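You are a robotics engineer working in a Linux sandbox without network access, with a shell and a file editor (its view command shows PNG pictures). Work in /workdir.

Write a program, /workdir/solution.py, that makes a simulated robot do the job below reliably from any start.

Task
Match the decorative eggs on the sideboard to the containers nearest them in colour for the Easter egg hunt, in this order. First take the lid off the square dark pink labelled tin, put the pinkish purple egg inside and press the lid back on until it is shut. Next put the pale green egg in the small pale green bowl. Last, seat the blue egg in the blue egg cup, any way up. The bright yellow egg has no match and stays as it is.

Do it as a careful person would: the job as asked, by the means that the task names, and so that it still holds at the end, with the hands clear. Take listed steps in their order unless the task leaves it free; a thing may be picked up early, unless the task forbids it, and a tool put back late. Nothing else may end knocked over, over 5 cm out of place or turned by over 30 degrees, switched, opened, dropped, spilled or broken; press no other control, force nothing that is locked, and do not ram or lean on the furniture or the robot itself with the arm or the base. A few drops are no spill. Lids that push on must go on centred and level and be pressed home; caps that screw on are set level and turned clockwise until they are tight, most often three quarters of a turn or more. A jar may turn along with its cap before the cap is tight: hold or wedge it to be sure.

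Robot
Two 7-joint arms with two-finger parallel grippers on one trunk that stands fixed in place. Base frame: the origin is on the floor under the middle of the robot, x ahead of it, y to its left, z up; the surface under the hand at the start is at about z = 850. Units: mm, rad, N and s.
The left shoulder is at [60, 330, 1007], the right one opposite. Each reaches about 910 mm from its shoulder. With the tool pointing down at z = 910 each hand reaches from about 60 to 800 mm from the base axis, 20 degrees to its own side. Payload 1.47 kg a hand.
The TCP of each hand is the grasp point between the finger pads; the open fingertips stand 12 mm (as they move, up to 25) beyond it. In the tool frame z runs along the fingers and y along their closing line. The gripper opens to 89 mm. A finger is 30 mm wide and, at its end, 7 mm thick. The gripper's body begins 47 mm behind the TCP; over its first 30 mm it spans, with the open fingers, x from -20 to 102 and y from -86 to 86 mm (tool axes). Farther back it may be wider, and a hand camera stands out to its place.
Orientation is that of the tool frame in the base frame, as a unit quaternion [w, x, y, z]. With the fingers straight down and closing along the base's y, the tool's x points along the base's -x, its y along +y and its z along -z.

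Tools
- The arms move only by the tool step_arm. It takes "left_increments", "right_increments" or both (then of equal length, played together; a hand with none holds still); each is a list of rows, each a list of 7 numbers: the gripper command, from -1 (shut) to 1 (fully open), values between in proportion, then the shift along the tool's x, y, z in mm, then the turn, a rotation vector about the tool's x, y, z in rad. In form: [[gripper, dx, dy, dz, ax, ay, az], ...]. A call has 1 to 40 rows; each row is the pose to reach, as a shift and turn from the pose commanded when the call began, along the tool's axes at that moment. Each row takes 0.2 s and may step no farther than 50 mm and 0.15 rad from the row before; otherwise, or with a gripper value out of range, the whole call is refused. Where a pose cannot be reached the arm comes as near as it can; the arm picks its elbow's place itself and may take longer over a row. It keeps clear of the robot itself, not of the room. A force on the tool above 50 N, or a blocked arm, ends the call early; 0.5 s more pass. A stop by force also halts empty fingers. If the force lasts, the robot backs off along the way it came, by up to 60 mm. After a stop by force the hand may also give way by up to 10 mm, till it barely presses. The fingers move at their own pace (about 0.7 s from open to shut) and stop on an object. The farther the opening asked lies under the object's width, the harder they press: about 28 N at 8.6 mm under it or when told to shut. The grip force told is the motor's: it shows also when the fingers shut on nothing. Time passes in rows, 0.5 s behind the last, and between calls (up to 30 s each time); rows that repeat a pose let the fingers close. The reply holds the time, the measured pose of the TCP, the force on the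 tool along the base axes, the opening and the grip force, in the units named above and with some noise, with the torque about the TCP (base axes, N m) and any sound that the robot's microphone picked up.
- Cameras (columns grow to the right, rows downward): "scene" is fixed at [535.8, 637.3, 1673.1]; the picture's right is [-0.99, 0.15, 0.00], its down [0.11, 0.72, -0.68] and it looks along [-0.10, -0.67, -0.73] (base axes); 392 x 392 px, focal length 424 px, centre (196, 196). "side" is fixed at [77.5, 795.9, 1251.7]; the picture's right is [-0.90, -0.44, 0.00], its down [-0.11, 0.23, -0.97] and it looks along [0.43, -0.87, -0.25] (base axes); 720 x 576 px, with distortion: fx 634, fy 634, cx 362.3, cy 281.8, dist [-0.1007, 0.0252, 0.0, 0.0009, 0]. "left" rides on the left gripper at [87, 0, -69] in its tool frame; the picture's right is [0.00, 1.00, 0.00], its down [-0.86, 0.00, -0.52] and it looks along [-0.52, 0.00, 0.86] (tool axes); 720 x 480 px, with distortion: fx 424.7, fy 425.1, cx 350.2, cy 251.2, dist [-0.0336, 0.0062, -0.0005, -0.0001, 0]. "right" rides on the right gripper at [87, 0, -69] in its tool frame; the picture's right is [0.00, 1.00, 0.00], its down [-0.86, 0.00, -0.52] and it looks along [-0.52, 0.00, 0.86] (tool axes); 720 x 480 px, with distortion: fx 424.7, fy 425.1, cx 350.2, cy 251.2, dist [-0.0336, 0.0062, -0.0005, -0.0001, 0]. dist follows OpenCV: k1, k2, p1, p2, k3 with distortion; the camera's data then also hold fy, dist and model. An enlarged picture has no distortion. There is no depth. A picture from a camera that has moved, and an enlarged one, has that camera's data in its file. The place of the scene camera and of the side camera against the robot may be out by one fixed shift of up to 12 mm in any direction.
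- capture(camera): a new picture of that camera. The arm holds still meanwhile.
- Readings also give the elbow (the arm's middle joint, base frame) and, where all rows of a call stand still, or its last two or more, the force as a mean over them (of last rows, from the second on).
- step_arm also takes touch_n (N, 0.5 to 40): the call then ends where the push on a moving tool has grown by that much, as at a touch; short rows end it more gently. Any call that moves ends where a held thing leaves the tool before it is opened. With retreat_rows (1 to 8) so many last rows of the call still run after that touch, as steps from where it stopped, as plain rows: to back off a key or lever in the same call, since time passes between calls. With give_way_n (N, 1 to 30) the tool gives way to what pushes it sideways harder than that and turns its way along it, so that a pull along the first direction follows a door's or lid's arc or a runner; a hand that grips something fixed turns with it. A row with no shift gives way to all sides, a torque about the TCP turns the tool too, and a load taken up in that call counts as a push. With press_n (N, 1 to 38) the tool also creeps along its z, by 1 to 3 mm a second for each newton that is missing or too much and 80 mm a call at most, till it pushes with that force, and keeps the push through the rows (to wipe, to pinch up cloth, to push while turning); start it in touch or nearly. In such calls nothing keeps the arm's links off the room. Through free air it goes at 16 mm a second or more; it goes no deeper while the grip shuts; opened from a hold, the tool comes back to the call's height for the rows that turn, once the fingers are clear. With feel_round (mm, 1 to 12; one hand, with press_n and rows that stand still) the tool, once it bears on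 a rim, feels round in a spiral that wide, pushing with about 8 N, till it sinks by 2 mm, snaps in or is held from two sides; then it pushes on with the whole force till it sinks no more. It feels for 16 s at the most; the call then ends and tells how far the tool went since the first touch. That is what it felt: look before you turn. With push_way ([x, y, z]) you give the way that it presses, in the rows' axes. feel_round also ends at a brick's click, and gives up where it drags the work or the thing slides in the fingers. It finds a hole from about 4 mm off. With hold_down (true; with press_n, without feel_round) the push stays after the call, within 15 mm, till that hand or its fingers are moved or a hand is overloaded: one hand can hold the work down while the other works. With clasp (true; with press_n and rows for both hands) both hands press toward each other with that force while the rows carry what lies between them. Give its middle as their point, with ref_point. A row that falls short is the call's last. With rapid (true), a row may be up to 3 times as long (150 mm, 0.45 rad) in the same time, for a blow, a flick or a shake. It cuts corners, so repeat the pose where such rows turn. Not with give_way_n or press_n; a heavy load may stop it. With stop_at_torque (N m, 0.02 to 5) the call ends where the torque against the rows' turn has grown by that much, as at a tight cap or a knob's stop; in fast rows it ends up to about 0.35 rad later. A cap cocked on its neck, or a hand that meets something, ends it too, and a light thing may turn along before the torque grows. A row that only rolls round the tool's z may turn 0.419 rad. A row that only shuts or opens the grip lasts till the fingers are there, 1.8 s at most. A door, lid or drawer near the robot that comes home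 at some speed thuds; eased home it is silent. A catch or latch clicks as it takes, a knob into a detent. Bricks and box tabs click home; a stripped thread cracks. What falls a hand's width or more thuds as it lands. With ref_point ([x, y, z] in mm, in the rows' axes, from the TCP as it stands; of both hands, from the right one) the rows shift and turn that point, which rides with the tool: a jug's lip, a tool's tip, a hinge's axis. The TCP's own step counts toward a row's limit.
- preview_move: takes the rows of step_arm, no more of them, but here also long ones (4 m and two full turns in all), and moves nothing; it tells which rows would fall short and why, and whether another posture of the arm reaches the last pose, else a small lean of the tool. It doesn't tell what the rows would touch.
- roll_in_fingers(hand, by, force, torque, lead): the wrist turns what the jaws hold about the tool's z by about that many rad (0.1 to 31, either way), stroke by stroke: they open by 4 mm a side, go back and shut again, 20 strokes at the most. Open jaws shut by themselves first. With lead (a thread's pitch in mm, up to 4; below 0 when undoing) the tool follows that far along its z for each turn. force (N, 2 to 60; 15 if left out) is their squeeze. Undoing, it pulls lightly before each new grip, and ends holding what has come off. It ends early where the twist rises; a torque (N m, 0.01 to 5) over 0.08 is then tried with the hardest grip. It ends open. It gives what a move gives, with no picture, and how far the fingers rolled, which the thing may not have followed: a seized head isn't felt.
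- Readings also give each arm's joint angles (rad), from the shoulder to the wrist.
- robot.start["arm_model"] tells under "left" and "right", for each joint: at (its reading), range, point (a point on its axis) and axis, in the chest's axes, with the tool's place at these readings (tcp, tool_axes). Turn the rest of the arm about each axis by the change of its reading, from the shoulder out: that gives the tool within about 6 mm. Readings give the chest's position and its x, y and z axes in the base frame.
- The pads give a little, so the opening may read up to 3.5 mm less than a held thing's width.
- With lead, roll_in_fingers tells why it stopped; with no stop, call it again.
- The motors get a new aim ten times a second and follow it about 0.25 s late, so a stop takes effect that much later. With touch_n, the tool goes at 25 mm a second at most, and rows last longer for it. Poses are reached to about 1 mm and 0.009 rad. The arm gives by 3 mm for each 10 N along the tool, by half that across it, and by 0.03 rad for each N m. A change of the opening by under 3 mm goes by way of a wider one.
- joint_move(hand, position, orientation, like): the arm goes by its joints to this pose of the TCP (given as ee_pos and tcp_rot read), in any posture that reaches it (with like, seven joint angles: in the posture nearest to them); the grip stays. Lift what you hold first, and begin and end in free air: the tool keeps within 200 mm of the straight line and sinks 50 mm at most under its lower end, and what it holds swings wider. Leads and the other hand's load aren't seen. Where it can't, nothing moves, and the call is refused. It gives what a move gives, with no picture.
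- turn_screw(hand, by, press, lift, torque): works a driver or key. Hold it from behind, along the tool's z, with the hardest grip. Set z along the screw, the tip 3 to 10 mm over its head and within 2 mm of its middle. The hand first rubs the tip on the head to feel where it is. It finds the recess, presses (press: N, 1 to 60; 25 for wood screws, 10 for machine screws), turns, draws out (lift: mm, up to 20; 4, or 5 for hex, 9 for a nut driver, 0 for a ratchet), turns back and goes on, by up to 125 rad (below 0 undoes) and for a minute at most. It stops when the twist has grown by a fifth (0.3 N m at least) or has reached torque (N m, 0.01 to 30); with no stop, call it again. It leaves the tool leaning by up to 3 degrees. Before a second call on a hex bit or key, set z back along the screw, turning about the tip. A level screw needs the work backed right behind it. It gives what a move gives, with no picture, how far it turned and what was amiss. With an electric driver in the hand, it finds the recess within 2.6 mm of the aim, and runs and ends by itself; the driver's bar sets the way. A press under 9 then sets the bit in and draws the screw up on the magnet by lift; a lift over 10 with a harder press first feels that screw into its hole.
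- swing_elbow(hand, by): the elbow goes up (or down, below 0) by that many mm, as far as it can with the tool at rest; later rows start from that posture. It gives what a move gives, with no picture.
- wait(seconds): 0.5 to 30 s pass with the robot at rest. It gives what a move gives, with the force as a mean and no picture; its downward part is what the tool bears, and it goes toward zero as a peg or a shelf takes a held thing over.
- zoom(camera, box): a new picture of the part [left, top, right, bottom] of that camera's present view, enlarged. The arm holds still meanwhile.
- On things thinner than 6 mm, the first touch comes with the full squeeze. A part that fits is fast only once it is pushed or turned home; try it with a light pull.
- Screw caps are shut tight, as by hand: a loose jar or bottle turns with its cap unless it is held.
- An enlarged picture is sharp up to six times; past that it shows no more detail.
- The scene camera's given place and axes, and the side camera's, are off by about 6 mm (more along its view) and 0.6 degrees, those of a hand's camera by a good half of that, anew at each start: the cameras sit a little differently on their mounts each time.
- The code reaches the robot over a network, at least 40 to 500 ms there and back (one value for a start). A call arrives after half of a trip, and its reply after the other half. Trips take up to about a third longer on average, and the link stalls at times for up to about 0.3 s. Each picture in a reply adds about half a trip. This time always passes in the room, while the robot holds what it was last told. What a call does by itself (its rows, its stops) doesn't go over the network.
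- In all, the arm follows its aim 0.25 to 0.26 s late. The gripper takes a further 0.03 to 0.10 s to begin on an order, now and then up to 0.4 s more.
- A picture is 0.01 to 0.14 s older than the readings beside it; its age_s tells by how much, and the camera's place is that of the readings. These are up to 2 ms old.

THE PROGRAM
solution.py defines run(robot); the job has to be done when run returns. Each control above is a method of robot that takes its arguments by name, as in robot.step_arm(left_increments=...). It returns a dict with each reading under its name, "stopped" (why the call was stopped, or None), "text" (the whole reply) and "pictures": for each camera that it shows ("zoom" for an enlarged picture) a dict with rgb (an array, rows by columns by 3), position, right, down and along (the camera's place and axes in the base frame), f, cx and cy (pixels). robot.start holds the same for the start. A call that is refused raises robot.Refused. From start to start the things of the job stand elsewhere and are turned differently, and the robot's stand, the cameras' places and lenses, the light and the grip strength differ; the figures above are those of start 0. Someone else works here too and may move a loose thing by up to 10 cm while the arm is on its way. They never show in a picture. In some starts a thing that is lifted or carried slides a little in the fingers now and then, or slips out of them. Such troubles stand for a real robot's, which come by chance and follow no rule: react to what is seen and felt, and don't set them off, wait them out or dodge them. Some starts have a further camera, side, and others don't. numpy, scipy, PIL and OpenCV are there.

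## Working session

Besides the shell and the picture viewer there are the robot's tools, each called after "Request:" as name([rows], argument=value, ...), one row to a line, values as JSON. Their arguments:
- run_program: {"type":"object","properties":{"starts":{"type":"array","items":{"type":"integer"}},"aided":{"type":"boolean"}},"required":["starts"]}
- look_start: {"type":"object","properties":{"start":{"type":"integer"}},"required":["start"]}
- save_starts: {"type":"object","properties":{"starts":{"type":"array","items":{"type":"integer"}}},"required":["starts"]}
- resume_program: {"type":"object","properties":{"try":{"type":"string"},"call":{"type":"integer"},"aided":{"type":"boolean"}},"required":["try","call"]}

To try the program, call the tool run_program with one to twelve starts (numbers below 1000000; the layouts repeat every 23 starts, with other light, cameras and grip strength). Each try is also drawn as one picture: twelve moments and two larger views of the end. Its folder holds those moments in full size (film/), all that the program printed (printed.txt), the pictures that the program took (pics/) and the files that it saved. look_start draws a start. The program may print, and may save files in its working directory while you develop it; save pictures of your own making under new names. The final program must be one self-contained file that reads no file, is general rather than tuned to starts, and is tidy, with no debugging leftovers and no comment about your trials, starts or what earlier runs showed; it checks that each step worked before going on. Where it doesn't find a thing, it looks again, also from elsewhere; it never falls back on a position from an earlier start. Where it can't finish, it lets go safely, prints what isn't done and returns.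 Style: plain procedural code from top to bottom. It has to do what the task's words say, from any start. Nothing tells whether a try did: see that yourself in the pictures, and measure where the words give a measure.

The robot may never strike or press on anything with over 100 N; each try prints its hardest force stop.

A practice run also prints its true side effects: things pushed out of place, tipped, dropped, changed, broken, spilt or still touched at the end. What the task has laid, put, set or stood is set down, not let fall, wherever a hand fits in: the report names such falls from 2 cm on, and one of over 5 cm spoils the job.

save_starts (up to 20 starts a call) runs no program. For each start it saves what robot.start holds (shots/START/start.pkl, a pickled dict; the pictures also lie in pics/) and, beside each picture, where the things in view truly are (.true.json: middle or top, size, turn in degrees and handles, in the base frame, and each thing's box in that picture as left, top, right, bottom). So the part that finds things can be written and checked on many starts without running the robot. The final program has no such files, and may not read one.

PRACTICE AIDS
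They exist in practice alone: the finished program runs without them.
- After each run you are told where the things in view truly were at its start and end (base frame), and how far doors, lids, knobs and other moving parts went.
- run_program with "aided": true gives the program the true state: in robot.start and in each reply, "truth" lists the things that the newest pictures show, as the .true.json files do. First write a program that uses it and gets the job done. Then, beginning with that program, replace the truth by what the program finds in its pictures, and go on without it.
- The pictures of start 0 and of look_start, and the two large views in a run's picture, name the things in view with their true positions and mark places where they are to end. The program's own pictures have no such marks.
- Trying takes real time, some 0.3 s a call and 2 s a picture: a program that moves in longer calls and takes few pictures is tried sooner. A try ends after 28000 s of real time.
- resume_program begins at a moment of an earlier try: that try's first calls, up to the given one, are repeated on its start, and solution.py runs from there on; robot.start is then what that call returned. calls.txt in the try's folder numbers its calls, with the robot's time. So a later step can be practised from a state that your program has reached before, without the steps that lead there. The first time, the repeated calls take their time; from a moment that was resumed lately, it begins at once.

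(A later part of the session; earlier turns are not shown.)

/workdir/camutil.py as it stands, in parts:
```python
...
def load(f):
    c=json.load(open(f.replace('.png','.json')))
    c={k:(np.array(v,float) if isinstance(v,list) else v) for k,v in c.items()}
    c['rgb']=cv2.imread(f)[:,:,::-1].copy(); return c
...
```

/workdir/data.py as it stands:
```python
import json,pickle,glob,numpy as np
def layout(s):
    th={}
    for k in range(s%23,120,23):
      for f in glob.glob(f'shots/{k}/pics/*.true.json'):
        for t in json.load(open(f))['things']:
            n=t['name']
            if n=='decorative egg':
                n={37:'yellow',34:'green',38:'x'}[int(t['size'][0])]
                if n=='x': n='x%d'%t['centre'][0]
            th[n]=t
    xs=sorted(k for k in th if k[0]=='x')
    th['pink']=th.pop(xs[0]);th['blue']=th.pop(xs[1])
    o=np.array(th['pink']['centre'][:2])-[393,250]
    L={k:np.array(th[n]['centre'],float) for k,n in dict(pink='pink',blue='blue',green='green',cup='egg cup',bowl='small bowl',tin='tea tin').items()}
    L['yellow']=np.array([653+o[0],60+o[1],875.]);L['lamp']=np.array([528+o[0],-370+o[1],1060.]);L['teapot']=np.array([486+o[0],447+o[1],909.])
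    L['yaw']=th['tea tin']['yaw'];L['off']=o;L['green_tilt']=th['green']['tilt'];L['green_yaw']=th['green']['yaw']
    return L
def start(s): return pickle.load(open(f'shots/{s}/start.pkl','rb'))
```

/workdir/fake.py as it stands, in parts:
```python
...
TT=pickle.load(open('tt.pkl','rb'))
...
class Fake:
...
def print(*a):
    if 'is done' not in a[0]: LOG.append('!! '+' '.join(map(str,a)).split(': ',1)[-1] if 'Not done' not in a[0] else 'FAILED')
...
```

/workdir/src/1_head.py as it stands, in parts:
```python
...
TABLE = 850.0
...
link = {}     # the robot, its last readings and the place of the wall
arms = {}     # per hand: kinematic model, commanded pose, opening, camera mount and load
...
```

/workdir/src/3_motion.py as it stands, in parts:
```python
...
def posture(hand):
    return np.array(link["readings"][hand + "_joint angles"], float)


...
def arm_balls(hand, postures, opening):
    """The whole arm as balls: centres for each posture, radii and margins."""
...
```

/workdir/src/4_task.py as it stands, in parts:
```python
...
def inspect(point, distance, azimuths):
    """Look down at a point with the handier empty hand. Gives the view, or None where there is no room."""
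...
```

```bash
cd /workdir; for d in runs/028_*; do echo "$d: $(cat $d/printed.txt 2>/dev/null | tr '\n' '|')"; done; ls runs/028_start4717/pics | grep png | tr '\n' ' '; ls runs/028_start4717/film; cat runs/028_start4717/calls.txt | awk '{printf "%s:%s:%s ", $1,$2,substr($4,1,4)}'
```

```text
runs/028_start313: 
runs/028_start314: 
runs/028_start315: 
runs/028_start316: 
runs/028_start317: 
runs/028_start318: 
runs/028_start319: 
runs/028_start320: 
runs/028_start321: 
runs/028_start322: 
runs/028_start4717: 
000_left.png 000_right.png 000_scene.png 000_side.png 004_left.png 005_right.png 009_right.png 037_right.png 046_right.png 050_left.png 051_right.png 058_right.png 064_right.png 067_right.png 069_right.png 075_right.png 079_left.png 080_right.png 087_right.png 094_right.png 098_right.png 113_right.png 119_left.png 120_right.png 123_right.png 134_right.png 137_left.png 138_right.png 143_right.png 149_right.png 152_right.png 154_right.png 161_right.png 164_left.png 165_right.png 170_left.png 175_left.png 179_left.png 181_left.png 188_left.png 191_left.png 192_right.png 00_0s.png
01_16s.png
02_37s.png
03_57s.png
04_78s.png
05_99s.png
06_127s.png
07_153s.png
08_181s.png
09_218s.png
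10_265s.png
11_306s.png
1:3.9:join 2:5.4:join 3:5.6:capt 4:6.2:capt 5:10.8:join 6:13.6:join 7:13.8:capt 8:16.1:step 9:18.1:step 10:19.7:step 11:21.0:step 12:22.9:join 13:24.5:join 14:26.2:join 15:27.5:join 16:30.6:step 17:32.3:step 18:35.0:step 19:36.6:step 20:38.7:step 21:41.9:step 22:43.6:step 23:45.1:join 24:46.9:join 25:49.2:join 26:50.8:join 27:52.1:step 28:53.8:step 29:54.0:capt 30:56.9:join 31:58.6:join 32:60.4:join 33:65.2:step 34:66.8:step 35:68.5:step 36:68.8:capt 37:71.0:join 38:72.7:join 39:72.9:capt 40:73.5:capt 41:78.3:step 42:81.7:join 43:85.0:join 44:86.7:join 45:86.9:capt 46:89.1:step 47:91.7:step 48:93.4:step 49:95.5:step 50:95.8:capt 51:98.9:join 52:99.2:capt 53:103.7:step 54:104.0:capt 55:107.5:step 56:109.1:step 57:110.4:step 58:112.2:step 59:112.4:capt 60:117.8:join 61:121.1:join 62:121.3:capt 63:122.0:capt 64:126.7:step 65:128.3:join 66:129.9:join 67:131.4:join 68:133.0:join 69:133.2:capt 70:135.3:step 71:137.3:step 72:138.8:step 73:140.2:step 74:141.7:step 75:141.9:capt 76:144.1:join 77:145.8:join 78:146.0:capt 79:150.1:step 80:151.9:step 81:153.2:step 82:156.0:step 83:158.9:step 84:162.3:step 85:165.4:step 86:168.5:step 87:170.1:step 88:171.4:step 89:173.3:step 90:173.6:capt 91:175.8:join 92:177.4:join 93:179.1:join 94:180.6:join 95:180.9:capt 96:181.6:capt 97:187.1:join 98:188.5:join 99:188.7:capt 100:190.9:step 101:193.0:step 102:194.6:step 103:196.5:step 104:200.1:step 105:202.8:step 106:204.8:step 107:206.8:step 108:207.0:capt 109:209.3:join 110:210.7:join 111:210.9:capt 112:211.6:capt 113:217.6:step 114:220.1:join 115:222.5:join 116:222.8:capt 117:224.9:step 118:227.5:step 119:229.2:step 120:231.3:step 121:231.6:capt 122:234.3:join 123:236.2:join 124:236.5:capt 125:240.1:step 126:240.4:capt 127:243.5:step 128:244.8:step 129:246.4:step 130:247.7:step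 131:249.4:step 132:249.7:capt 133:252.5:join 134:254.4:join 135:254.7:capt 136:255.4:capt 137:265.0:step 138:266.9:join 139:269.7:join 140:269.9:capt 141:272.2:step 142:274.8:step 143:276.6:step 144:278.7:step 145:278.9:capt 146:282.0:join 147:284.0:join 148:284.2:capt 149:289.2:step 150:289.4:capt 151:291.8:step 152:294.9:step 153:296.6:step 154:297.9:step 155:300.1:step 156:300.3:capt 157:303.6:join 158:305.0:join 159:305.3:capt 160:306.2:capt 
```

View /workdir/runs/028_start4717/film.png

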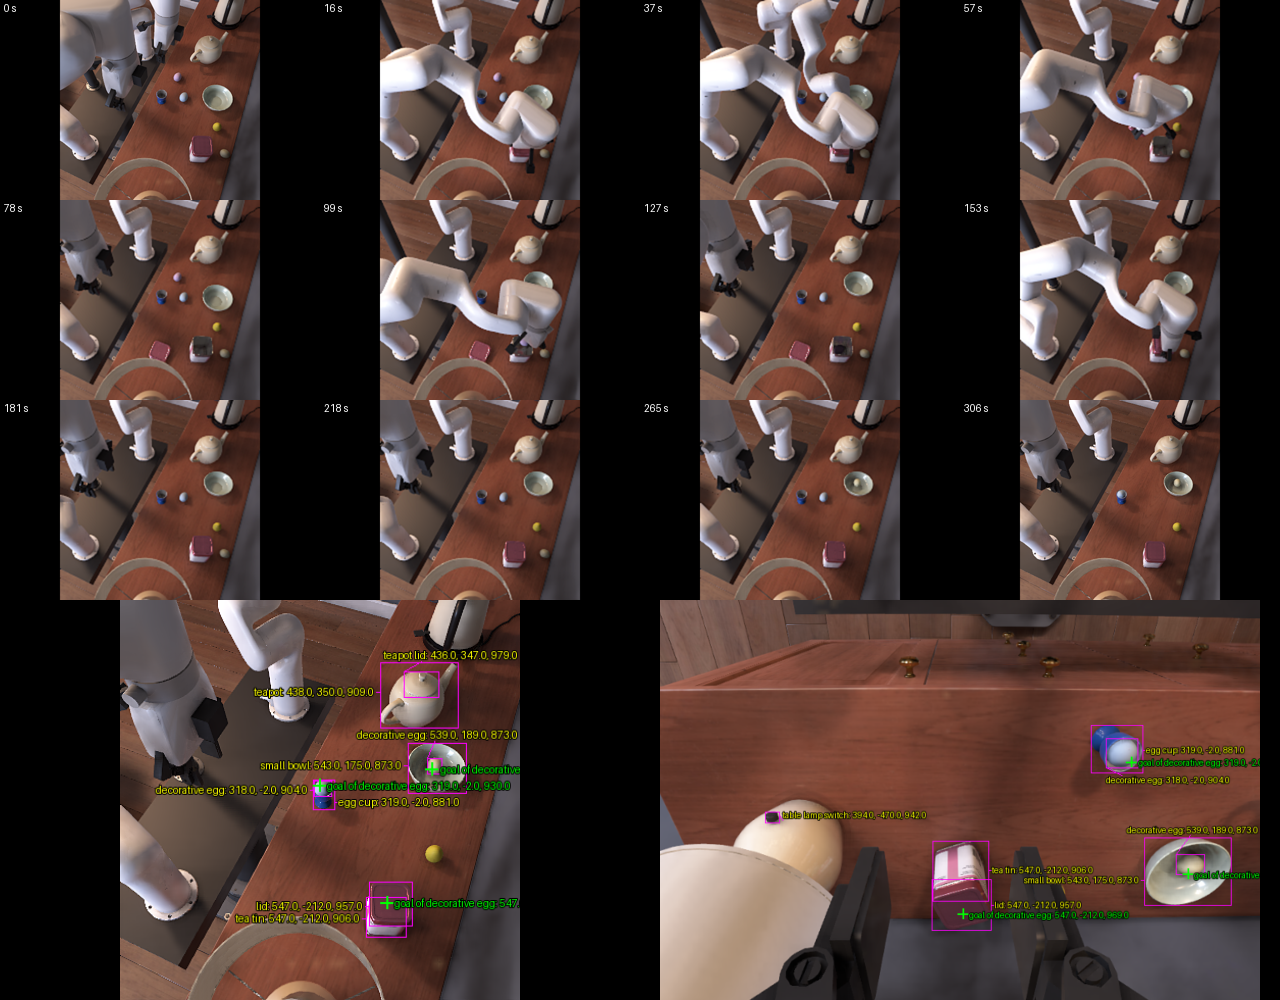

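```bash
cd /workdir && python - <<'E'
from PIL import Image, ImageDraw
import json
d='runs/028_start4717/pics/'
names=['050_left','051_right','058_right','064_right','067_right','079_left']
W=Image.new('RGB',(1620,720))
for k,n in enumerate(names):
    im=Image.open(d+n+'.png').convert('RGB').resize((540,360))
    ImageDraw.Draw(im).text((5,5),n,fill=(255,255,0))
    W.paste(im,((k%3)*540,(k//3)*360))
    j=json.load(open(d+n+'.json')); print(n,{k:j[k] for k in j if k in('position','along')})
W.save('view_4717.png')
E
```

```text
050_left {'position': [144.1, 229.7, 1337.9], 'along': [0.5169, -0.0017, -0.8561]}
051_right {'position': [143.6, -229.2, 1338.9], 'along': [0.5195, -0.0027, -0.8545]}
058_right {'position': [339.7, 60.3, 1039.7], 'along': [0.0263, 0.5183, -0.8548]}
064_right {'position': [339.6, 60.2, 1039.6], 'along': [0.0279, 0.5201, -0.8537]}
067_right {'position': [530.9, -257.7, 1100.9], 'along': [0.2069, 0.4725, -0.8568]}
079_left {'position': [144.2, 229.8, 1337.9], 'along': [0.5169, -0.0016, -0.8561]}
```

View /workdir/view_4717.png

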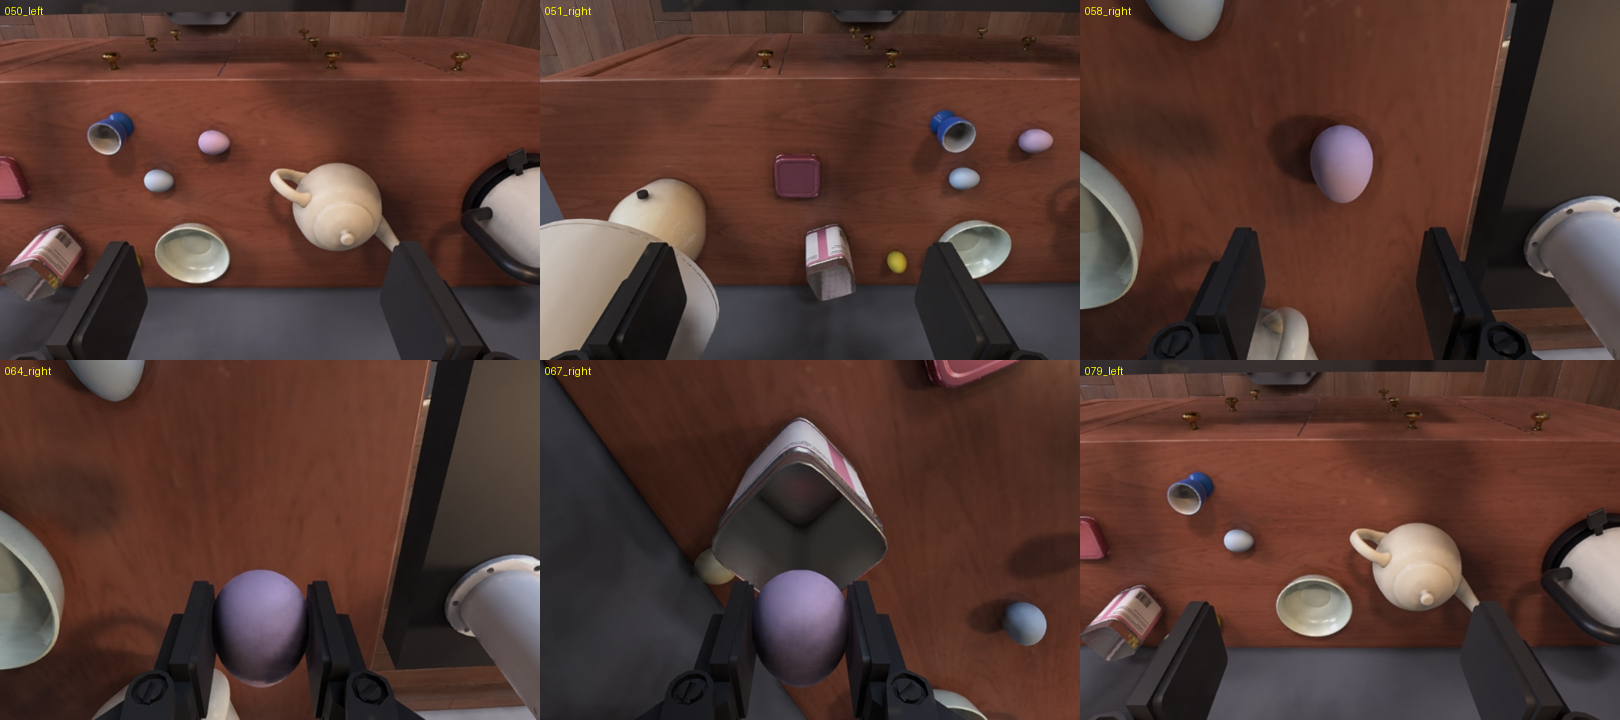

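```bash
cd /workdir; grep -rl -i kettle shots/*/pics/*.true.json runs/*/printed.txt 2>/dev/null | head -5; python - <<'E'
import glob, json
for f in sorted(glob.glob('shots/*/pics/*.true.json')+glob.glob('shots/*/*.true.json')):
    t=json.load(open(f))
    L=t if isinstance(t,list) else t.get('things',[])
    for o in L:
        if 'kettle' in json.dumps(o).lower(): print(f,json.dumps(o)[:250])
E
python -c "
import random; random.seed(20241221); print([random.randrange(1000,1000000) for _ in range(48)])"
```

```text
[351065, 874224, 172443, 571818, 731097, 251482, 399887, 490777, 413668, 885234, 553380, 699515, 747908, 697026, 39602, 83222, 381290, 278409, 905372, 91349, 760864, 841275, 594728, 40163, 614220, 335954, 762282, 936028, 431836, 997601, 357964, 184235, 170905, 157983, 375146, 753845, 12555, 408306, 974543, 167957, 986330, 420738, 706478, 730749, 808340, 794225, 406363, 495601]
```

```bash
cd /workdir; ls shots | head -40 | tr '\n' ' '; python - <<'E'
from PIL import Image, ImageDraw
import glob
fs=[]
for s in range(300,323):
    g=sorted(glob.glob(f'runs/02[78]_start{s}/pics/004_left.png')+glob.glob(f'runs/02[78]_start{s}/pics/00[3-9]_left.png'))
    if g: fs.append((s,g[0]))
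W=Image.new('RGB',(6*300,4*200))
for k,(s,f) in enumerate(fs):
    im=Image.open(f).convert('RGB').resize((300,200)); ImageDraw.Draw(im).text((4,4),f"{s} L{s%23}",fill=(255,255,0))
    W.paste(im,((k%6)*300,(k//6)*200))
W.save('view_lefts.png')
E
```

```text
0 1 10 11 12 13 14 15 16 17 18 19 2 20 21 22 23 24 25 26 27 28 29 3 30 31 32 33 34 35 36 37 38 39 4 40 41 42 43 44 
```

View /workdir/view_lefts.png

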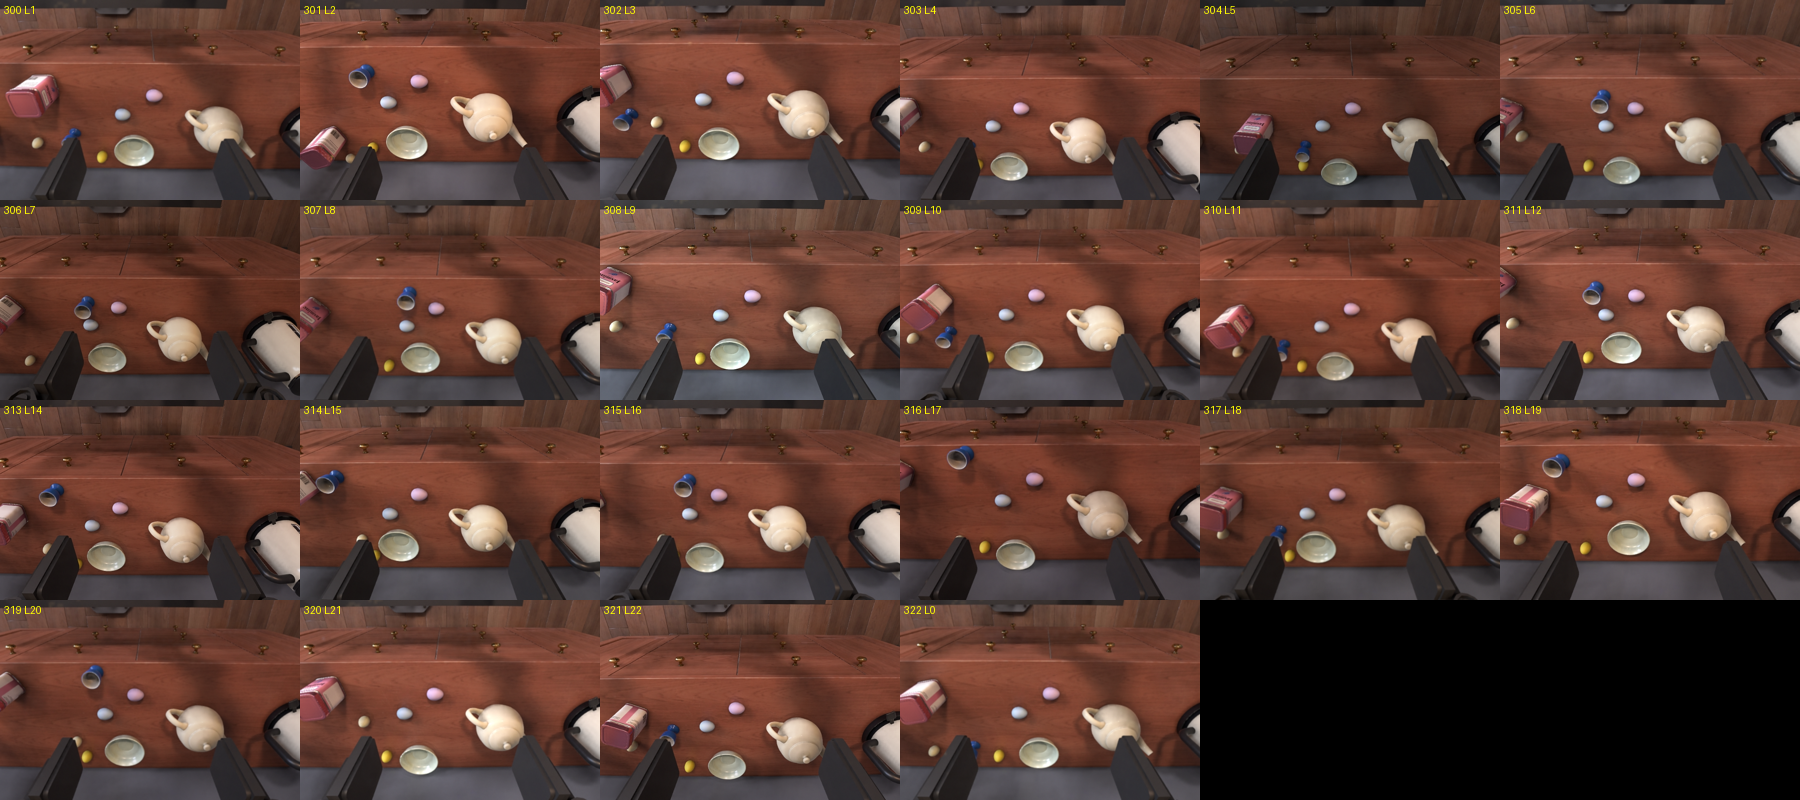

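```bash
cd /workdir && cat fk_all.sh; sed -n 1,200p fake.py; cat src/8_log.py; head -c 1500 runs/026_start213/log.txt
```

```text
export OMP_NUM_THREADS=1; python3 fake.py $1 $(seq 0 11) > /tmp/a.txt 2>&1 & python3 fake.py $1 $(seq 12 22) > /tmp/b.txt 2>&1; wait; cat /tmp/a.txt /tmp/b.txt | cut -c1-330
"""kinematic stand-in robot for planner and recovery tests"""
import sys,time,pickle
exec(''.join(open('src/'+f).read() for f in('1_head.py','2_vision.py','3_motion.py','4_task.py')))
from data import *
np.set_printoptions(precision=2,suppress=True,linewidth=170)
TT=pickle.load(open('tt.pkl','rb'))
W={};HELD={};INS=set()
def free_near(n,p0,lo,hi):
    for _ in range(200):
        p=p0.copy();p[:2]+=G.uniform(lo,hi)*heading(G.uniform(0,7))[:2];p[3]+=G.uniform(-1,1)*(1 if n not in EGGS else 3)
        r=BULK[n][0][0]
        if link['wall']-460+r+10<p[0]<link['wall']-r-5 and all(distance_to(m,W[m],np.array([*p[:2],865]))>r+15 for m in W if m!=n): return p
    return p0
def lie(n,c): return np.array([*c[:2],850+EGGS[n][0]/2,0,np.pi/2]) if n in EGGS else np.array([*c[:2],850,0,0.])
class Fake:
    class Refused(Exception): pass
    def __init__(s,n): s.start=start(n);s.r=dict(s.start);s.r['stopped']=None;s.n=0;s.hops=0;s.slip=0<JIT<10 and G.random()<.4 and G.integers(1,14)
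    def wait(s,seconds): pass
    def put(s,h,q):
        p,R=kinematics(h,q[None])[:2];x,y,z,w=Rotation.from_matrix(R[0]).as_quat()
        s.r=dict(s.r);s.r.update({h+'_joint angles':q,h+'_ee_pos':p[0],h+'_tcp_rot':[w,x,y,z],h+'_contact_force':[0,0,0],'stopped':None});s.n+=1;return s.r
    def joint_move(s,hand,position,orientation,like):
        s.hops+=1;n=arms[hand]['load']
        if n and s.slip:
            s.slip-=1
            if not s.slip: W[n]=free_near(n,lie(n,position),20,150);s.r[hand+'_gripper_width']=20;LOG.append(f'[slip {n} {W[n][:2].round()}]')
        return s.put(hand,np.array(like))
    def step_arm(s,**k):
        h='left' if 'left_increments' in k else 'right';rows=np.array(k[h+'_increments']);p,R=tool_pose(h);q=posture(h)[None];stop=None
        if k.get('touch_n',0)>5 or k.get('touch_n')==2 and sys._getframe(3).f_code.co_name=='lay_down': rows[:,1:]*=.75 if k['touch_n']==2 else .25;stop='touch'
        for r in rows: q,e=solve(h,q,p+R@r[1:4],R@turn(r[4:]),5)
        if e[0]<.4: LOG.append(f'low ease {e[0]:.1f}')
        w=(rows[-1,0]+1)*44.5
        if sys._getframe(2).f_code.co_name=='set_fingers':
            if w<s.r[h+'_gripper_width']:
              for n,pl in W.items():
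                if np.linalg.norm(pl[:2]-p[:2])<45 and p[2]<975 and (n in EGGS or n in('shut tin','lid')): w=max(w,EGGS[n][0] if n in EGGS else 82 if p[2]>950 or n=='lid' else 74)
            s.r[h+'_gripper_width']=w
        r=s.put(h,q[0]);r['stopped']=stop;return r
def fit_mount(*a): return 0,1
def colour_cast(*a): return 0
def make_view(*a): return None
def find_wall(v): return TT[S%23][1]
def recognise(v,t=None):
    things.clear();missing.clear();things.update({n:p.copy() for n,p in W.items()})
def look(hand,t=None):
    recognise(0);return {'seen':set(things)}
def egg_inside(v,n): return n in INS
def lid_is_fast(hand):
    if "pink" not in INS: return False
    W["shut tin"]=W.pop("open tin");return True
def take_up(hand,name,place,f=take_up): del W[name];f(hand,name,place)
def grip_tin(*a,f=grip_tin): f(*a);W['open tin']=W.pop('shut tin')
def set_fingers(hand,o,f=set_fingers):
    n=arms[hand]['load'];p,R=tool_pose(hand)
    if n:
        c=p+R@arms[hand]['hold'][0];A=R@arms[hand]['hold'][1]
        if n in EGGS and np.linalg.norm(c[:2]-W[HOMES[n]][:2])<5: INS.add(n)
        elif c[2]<890:
            W[n]=lie(n,c);W[n][3]=np.arctan2(A[1,0],A[0,0]) if n=='lid' else np.arctan2(A[1,2],A[0,2]);LOG.append(f'laid {n[0]}')
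        elif n!='lid': LOG.append('DROPPED')
    return f(hand,o)
def make_room(n,f=make_room):
    LOG.append('ROOM');g=globals();old=g['look']
    def lk(h,t=None):
        if tool_pose(h)[0][2]<1100 and not arms[h]['way out']: W['shut tin']=things['shut tin']
        return old(h)
    g['look']=lk
    try: f(n)
    finally: g['look']=old
def approach(hands,name,*a,f=approach,**k):
    global MOVE
    if name==MOVE and JIT>=10:
        W[name]=lie(name,[link['wall']-EGGS[name][0]/2-G.uniform(0,6),G.uniform(-200,250)]);W[name][3]=np.pi/2+G.uniform(-.3,.3);LOG.append(f'[wall {name} {W[name][:2].round()}]');MOVE=None
    if name==MOVE: W[name]=free_near(name,W[name],50,100);LOG.append(f'[moved {name} {W[name][:2].round()}]');MOVE=None
    hand,end=f(hands,name,*a,**k);R=end[1];h=np.cross(R[:,1],UP)
    az=np.degrees(np.arctan2(-h[1],-h[0]));pitch=np.degrees(np.arctan2(-R[2,2],R[2,0]))
    LOG.append(f'{name[:2]}:{hand[0]}{az:.0f}/{pitch:.0f}'+('s' if name=='cup' and np.linalg.norm(arms[hand]['aim'][0]-end[0])<80 else ''));return hand,end
import builtins
def print(*a):
    if 'is done' not in a[0]: LOG.append('!! '+' '.join(map(str,a)).split(': ',1)[-1] if 'Not done' not in a[0] else 'FAILED')
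if __name__=='__main__':
    JIT=int(sys.argv[1])
    for S in (map(int,sys.argv[2:]) if sys.argv[2:] else range(23)):
        G=np.random.default_rng(S+1000*JIT);W.clear();INS.clear();W.update({n:p.copy() for n,p in TT[S%23][0].items()})
        MOVE=G.choice(['pink','blue','green','cup','bowl','shut tin'][:3 if JIT>=10 else 6]) if JIT else None
        LOG=[];t=time.time();r=Fake(S);run(r);builtins.print(S,f'{time.time()-t:.0f}s',r.n,r.hops,*LOG,flush=True)


# ---- development only
import pickle, time, traceback, sys
np.set_printoptions(precision=1, suppress=True, linewidth=200)
LOGF = []
def say(*a):
    with open('log.txt', 'a') as f: _print(f"{link['readings']['clock']:6.1f}", *a, file=f)
_print = print
def print(*a): _print(f"[{link['readings']['clock']:.0f}]", *a); say('PRINT', *a)
def note(reply, hand, aim, _f=note):
    link['readings'] = reply
    ex = [l[:200].replace('the force on the tool changed by as much as was asked','touch') for l in reply['text'].split('\n') if not l.startswith(('left', 'right', 'clock', 'chest', 'stops so'))]
    fr = sys._getframe(1)
    while fr.f_code.co_name in ('step', 'hop', 'glide', 'shift', 'travel', 'go_along'): fr = fr.f_back
    say(link['robot'].n, fr.f_code.co_name, hand[0], np.array(reply[hand + '_ee_pos']), 'e', np.array(reply[hand + '_ee_pos']) - aim[0], 'F', np.array(reply.get(hand + '_mean force', reply[hand + '_contact_force'])), 'w', reply[hand + '_gripper_width'], *ex)
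    return _f(reply, hand, aim)
class Tap:
    def __init__(s, r): s.r = r; s.start = r.start; s.Refused = r.Refused; s.n = 0
    def __getattr__(s, n):
        def call(**k):
            try: rep = getattr(s.r, n)(**k)
            except s.Refused as e: say('REFUSED', n, str(e), k if n == 'joint_move' else '', posture(k['hand']).tolist() if 'hand' in k else ''); _print('refused', n, str(e)[:60]); raise
            s.n += 1; return rep
        return call
    def capture(s, camera):
        rep = s.r.capture(camera=camera); k = dict(rep['pictures'][camera]); s.n += 1
        k['png'] = cv2.imencode('.png', k.pop('rgb'))[1]
        LOGF.append(dict(hand=camera, pic=k, truth=rep.get('truth'), things={n: p.copy() for n, p in things.items()}, link={a: b for a, b in link.items() if a not in ('robot', 'readings')},
                         readings={a: b for a, b in link['readings'].items() if a not in ('pictures', 'truth')},
                         arms={h: dict(arms[h]) for h in HANDS}, call=s.n))
        return rep
def look(hand, target=None, _f=look):
    old = {n: p.copy() for n, p in things.items()}; h0 = arms[hand].get('hold'); v = _f(hand, target); o = []
    LOGF[-1].update(after={n: p.copy() for n, p in things.items()}, seen=v['seen'], hold=arms[hand].get('hold'), why=sys._getframe(1).f_code.co_name, target=target)
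    for n in SHAPES:
        if n in things and n not in old: o.append(f'NEW {n} {things[n][:2]}')
        elif n in old and n not in things: o.append(f'LOST {n}')
        elif n in v['seen']:
            d = np.linalg.norm((things[n] - old[n])[:2]); o.append(n[:4] + (f'{d:.0f}' if d < 12 else f' MOVED {d:.0f} to {things[n][:2]}'))
            if d >= 12 and n != 'teapot' or d > 25: _print(f"[{link['readings']['clock']:.0f}] moved", n, round(d))
    if arms[hand]['load']:
        h = arms[hand]['hold']; o.append(f"hold {h[0]} d {h[0] - h0[0]} {np.degrees(Rotation.from_matrix(h[1] @ h0[1].T).as_rotvec())}")
        if np.linalg.norm(h[0] - h0[0]) > 3 or abs(h[1] - h0[1]).max() > .1: _print(f"[{link['readings']['clock']:.0f}] slid", arms[hand]['load'], o[-1])
    say('LOOK', len(LOGF) - 1, hand[0], LOGF[-1]['why'], *o)
    return v
def hop(hand, goal, _f=hop):
    _f(hand, goal)
    if abs(posture(hand) - goal).max() > .2: say('STRAYED', np.round(goal, 2).tolist(), posture(hand).round(2).tolist()); _print('strayed', round(abs(posture(hand) - goal).max(), 2))
def egg_inside(view, name, _f=egg_inside):
    r = _f(view, name); say('INSIDE', name, r)
    if not r: _print('not seen inside', name)
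    return r
def run(robot, _f=run):
    try: _f(Tap(robot))
    finally:
        pickle.dump(LOGF, open('looks.pkl', 'wb')); print('cpu', round(time.process_time()), 'calls', link['robot'].n, 'taps', sum('set_lid_on' in l for l in open('log.txt')) // 2)
   4.8 1 park l [ 230.8  229.2 1270. ] e [ 0.8 -0.8  0. ] F [-0.7  0.3 -0.8] w 88.6
   6.3 2 park r [ 229.6 -229.8 1270.2] e [-0.4  0.2  0.2] F [ 0.2 -0.9 -0.3] w 88.9
   6.3 LOOK 0 l overview bowl0 teap0 cup0 pink0 blue0 gree0 yell0
   6.3 LOOK 1 r overview lamp0 cup0 shut0 pink0 blue0 yell0
  12.9 5 approach r [ 354.7 -176.  1166.7] e [-0.4 -0.2 -0.4] F [ 0.2 -0.6 -0.7] w 88.9
  16.5 6 approach r [ 458.6 -210.8 1029.3] e [-0.4 -0.2 -0.4] F [ 0.3 -0.1  0.2] w 88.9
  16.5 LOOK 2 r approach shut2 blue0 gree0 yell0
  18.5 8 grip_lid r [ 460.1 -212.   992.1] e [-0.  -0.3 -0.6] F [-0.7  0.   0.1] w 88.9
  20.5 9 close_on_lid r [ 459.5 -211.6  965. ] e [-0.6  0.1  0.3] F [0.8 0.  0.1] w 88.9
  22.0 10 set_fingers r [ 459.7 -211.5  965.5] e [-0.4  0.2  0.8] F [ 0.4 -0.3  0.5] w 81.5
  24.0 11 set_fingers l [ 229.6  230.4 1270. ] e [-0.4  0.4  0. ] F [-0.2  0.1  0.1] w 88.6
  25.6 12 pull_lid_off l [ 319.2   36.9 1143.9] e [-0.  -0.4 -0.5] F [ 0.6 -0.1 -0.5] w 88.6
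  27.1 13 pull_lid_off l [440.9 -60.4 978.8] e [-0.1 -0.5 -0.5] F [-0.4  0.5 -0.2] w 88.6
  28.3 14 pull_lid_off l [ 493.8 -149.9  925.5] e [ 0.4 -0.3 -0.2] F [ 0.5  0.8 -0.4] w 88.6
  31.4 15 grip_tin l [ 466.6 -197.3  918.8] e [-1.1  0.3  0.8] F [ 0.4 -0.3  0. ] w 88.6
  32.9 16 set_fingers l [ 467.1 -197.4  918.9] e [-0.6  0.2  0.9] F [ 0.6 -0.2 -0.1] w 73.6
  35.5 17 pull_lid_off r [ 460.6 -212.6  986.5] e [ 0.5 -0.9 -0.2] F [ 0.4  0.7 -0.3] w 81.5 heard: pop
  37.4 18 set_fingers l [ 466.9 -197.3  918.9] e [-0.8  0.3
```

```bash
cd /workdir && python - <<'E'
from PIL import Image, ImageDraw
import json, glob, numpy as np
# pictures of layout 2 / 4 / 7 (kettle nearest) in which the kettle shows
W=Image.new('RGB',(1800,1000)); x=0
for s in (301,306):
    run=glob.glob(f'runs/027_start{s}')[0]
    print(s, sorted(p.split('/')[-1] for p in glob.glob(run+'/pics/000_*.png')))
k=0
for f in ['runs/027_start301/pics/000_scene.png','runs/028_start4717/pics/000_side.png','runs/027_start306/pics/000_scene.png','runs/027_start306/pics/000_left.png','runs/027_start303/pics/000_scene.png']:
    try: im=Image.open(f).convert('RGB')
    except Exception as e: print(e); continue
    im=im.resize((600,int(600*im.size[1]/im.size[0]))).crop((0,0,600,500)); ImageDraw.Draw(im).text((4,4),f[5:],fill=(255,255,0))
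    W.paste(im,((k%3)*600,(k//3)*500)); k+=1
W.save('view_kettle.png')
E
```

```text
301 ['000_left.png', '000_right.png', '000_scene.png', '000_side.png']
306 ['000_left.png', '000_right.png', '000_scene.png', '000_side.png']
```

View /workdir/view_kettle.png

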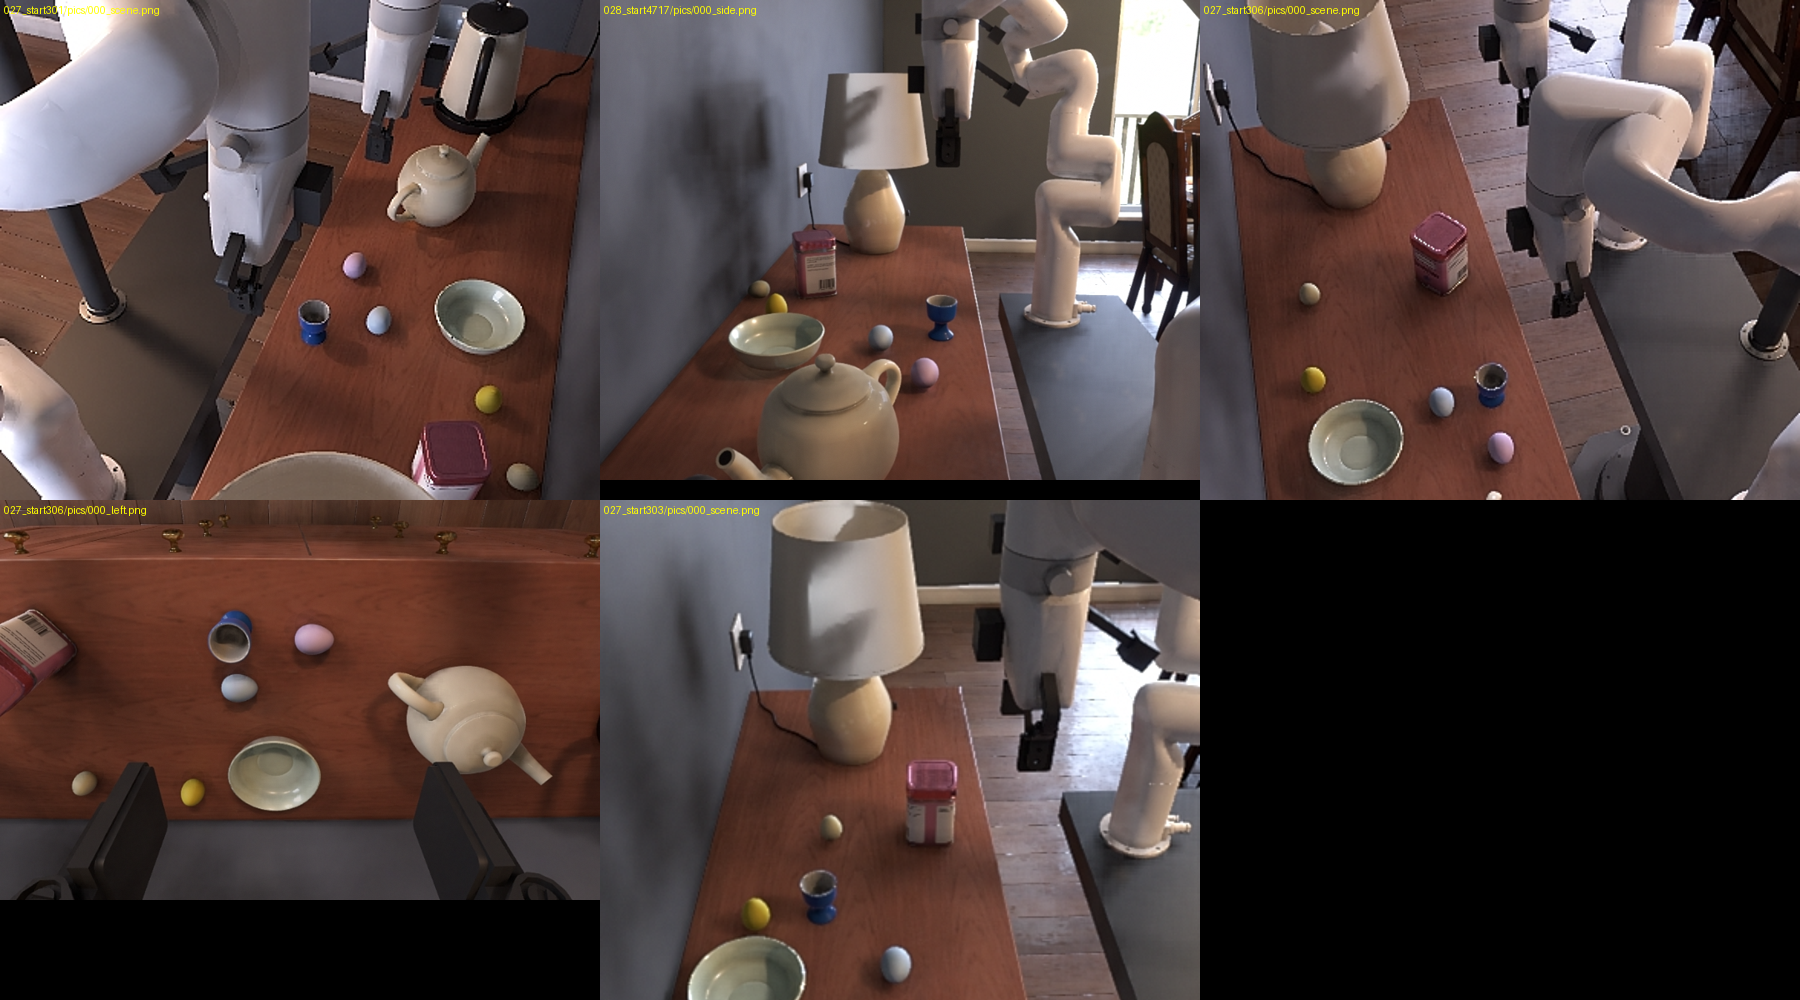

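```bash
cd /workdir && cat > t_kettle.py <<'E'
import json, numpy as np
def ray(f,u,v):
    j=json.load(open(f)); d=np.array(j['along'])+np.array(j['right'])*(u-j['cx'])/j['f']+np.array(j['down'])*(v-j['cy'])/j['f']
    return np.array(j['position']),d
s=392/600; f='runs/027_start301/pics/000_scene.json'
for n,(u,v),z in [('base near',(470,134),852),('base left',(433,112),860),('base right',(517,118),860),('switch',(422,101),885)]:
    p,d=ray(f,u*s,v*s); print(n,(p+d*(z-p[2])/d[2]).round())
p,d=ray(f,497*s,5*s)
for y in (620,660,700): print('top',(p+d*(y-p[1])/d[1]).round())
p,d=ray(f,488*s,42*s)
for y in (520,550,580): print('handle top',(p+d*(y-p[1])/d[1]).round())
f='runs/028_start4717/pics/050_left.json'
for n,(u,v),z in [('base edge',(462,215),855),('handle foot',(478,213),900)]:
    p,d=ray(f,u*720/540,v*720/540); print(n,(p+d*(z-p[2])/d[2]).round())
E
python t_kettle.py
cat > fk_kettle.py <<'E'
import sys,builtins
src=open('fake.py').read().split("if __name__")[0]
exec(src)
NEAR=[]
def gap(h,q):
    c,r,_=arm_balls(h,q,arms[h]['opening']); t=W['teapot'][:2]
    out=[]
    for dx,dy,rad,top in ((0,310,95,270),(0,220,25,235)):
        a=np.linalg.norm(c[...,:2]-t-[dx,dy],axis=-1)-rad; b=c[...,2]-850-top
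        out.append((np.hypot(np.maximum(a,0),np.maximum(b,0))-r).min())
    return min(out)
old=Fake.put
def put(s,h,q):
    if h=='left': NEAR.append(gap(h,np.linspace(posture(h),q,12)))
    return old(s,h,q)
Fake.put=put
JIT=int(sys.argv[1])
for S in map(int,sys.argv[2:]):
    G=np.random.default_rng(S+1000*JIT);W.clear();INS.clear();W.update({n:p.copy() for n,p in TT[S%23][0].items()})
    MOVE=G.choice(['pink','blue','green','cup','bowl','shut tin']) if JIT else None
    LOG=[];NEAR.clear();r=Fake(S);run(r);a=min(NEAR);NEAR.clear()
    for depth in (110,330):
        for y in (200,400): inspect(np.array([link['wall']-depth,y,TABLE]),350,np.arange(12)*np.pi/6)
    builtins.print(S,'job',round(a),'search',round(min(NEAR,default=999)),[l for l in LOG if l.startswith('!!')],flush=True)
E
export OMP_NUM_THREADS=1; (timeout 560 python fk_kettle.py 1 $(seq 0 11) > /tmp/ka.txt 2>&1 &  timeout 560 python fk_kettle.py 1 $(seq 12 22) > /tmp/kb.txt 2>&1; wait); cat /tmp/ka.txt /tmp/kb.txt | cut -c1-160
```

```text
base near [474. 607. 852.]
base left [384. 646. 860.]
base right [560. 686. 860.]
switch [356. 641. 885.]
top [ 462.  620. 1124.]
top [ 461.  660. 1105.]
top [ 460.  700. 1086.]
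handle top [ 466.  520. 1107.]
handle top [ 465.  550. 1091.]
handle top [ 464.  580. 1074.]
base edge [494. 600. 855.]
handle foot [458. 591. 900.]
0 job 298 search 129 []
1 job 218 search 129 ['!! the green egg has slipped out of the fingers.']
2 job 163 search 143 ['!! the lid has slipped out of the fingers.']
3 job 277 search 83 ['!! the pink egg has slipped out of the fingers.']
4 job 278 search 42 ['!! the lid has slipped out of the fingers.']
5 job 312 search 129 []
6 job 188 search 83 []
7 job 377 search 42 []
8 job 301 search 83 []
9 job 290 search 129 ['!! the lid has slipped out of the fingers.']
10 job 311 search 83 []
11 job 208 search 129 []
12 job 313 search 83 []
13 job 292 search 83 []
14 job 224 search 42 []
15 job 232 search 42 []
16 job 223 search 42 []
17 job 293 search 83 []
18 job 238 search 83 []
19 job 146 search 83 ['!! the lid has slipped out of the fingers.']
20 job 239 search 83 ['!! the blue egg has slipped out of the fingers.']
21 job 225 search 83 ['!! the pink egg has slipped out of the fingers.']
22 job 293 search 83 []
```

```bash
cd /workdir
cp solution.py final_027.py
```

```text
(no output)
```

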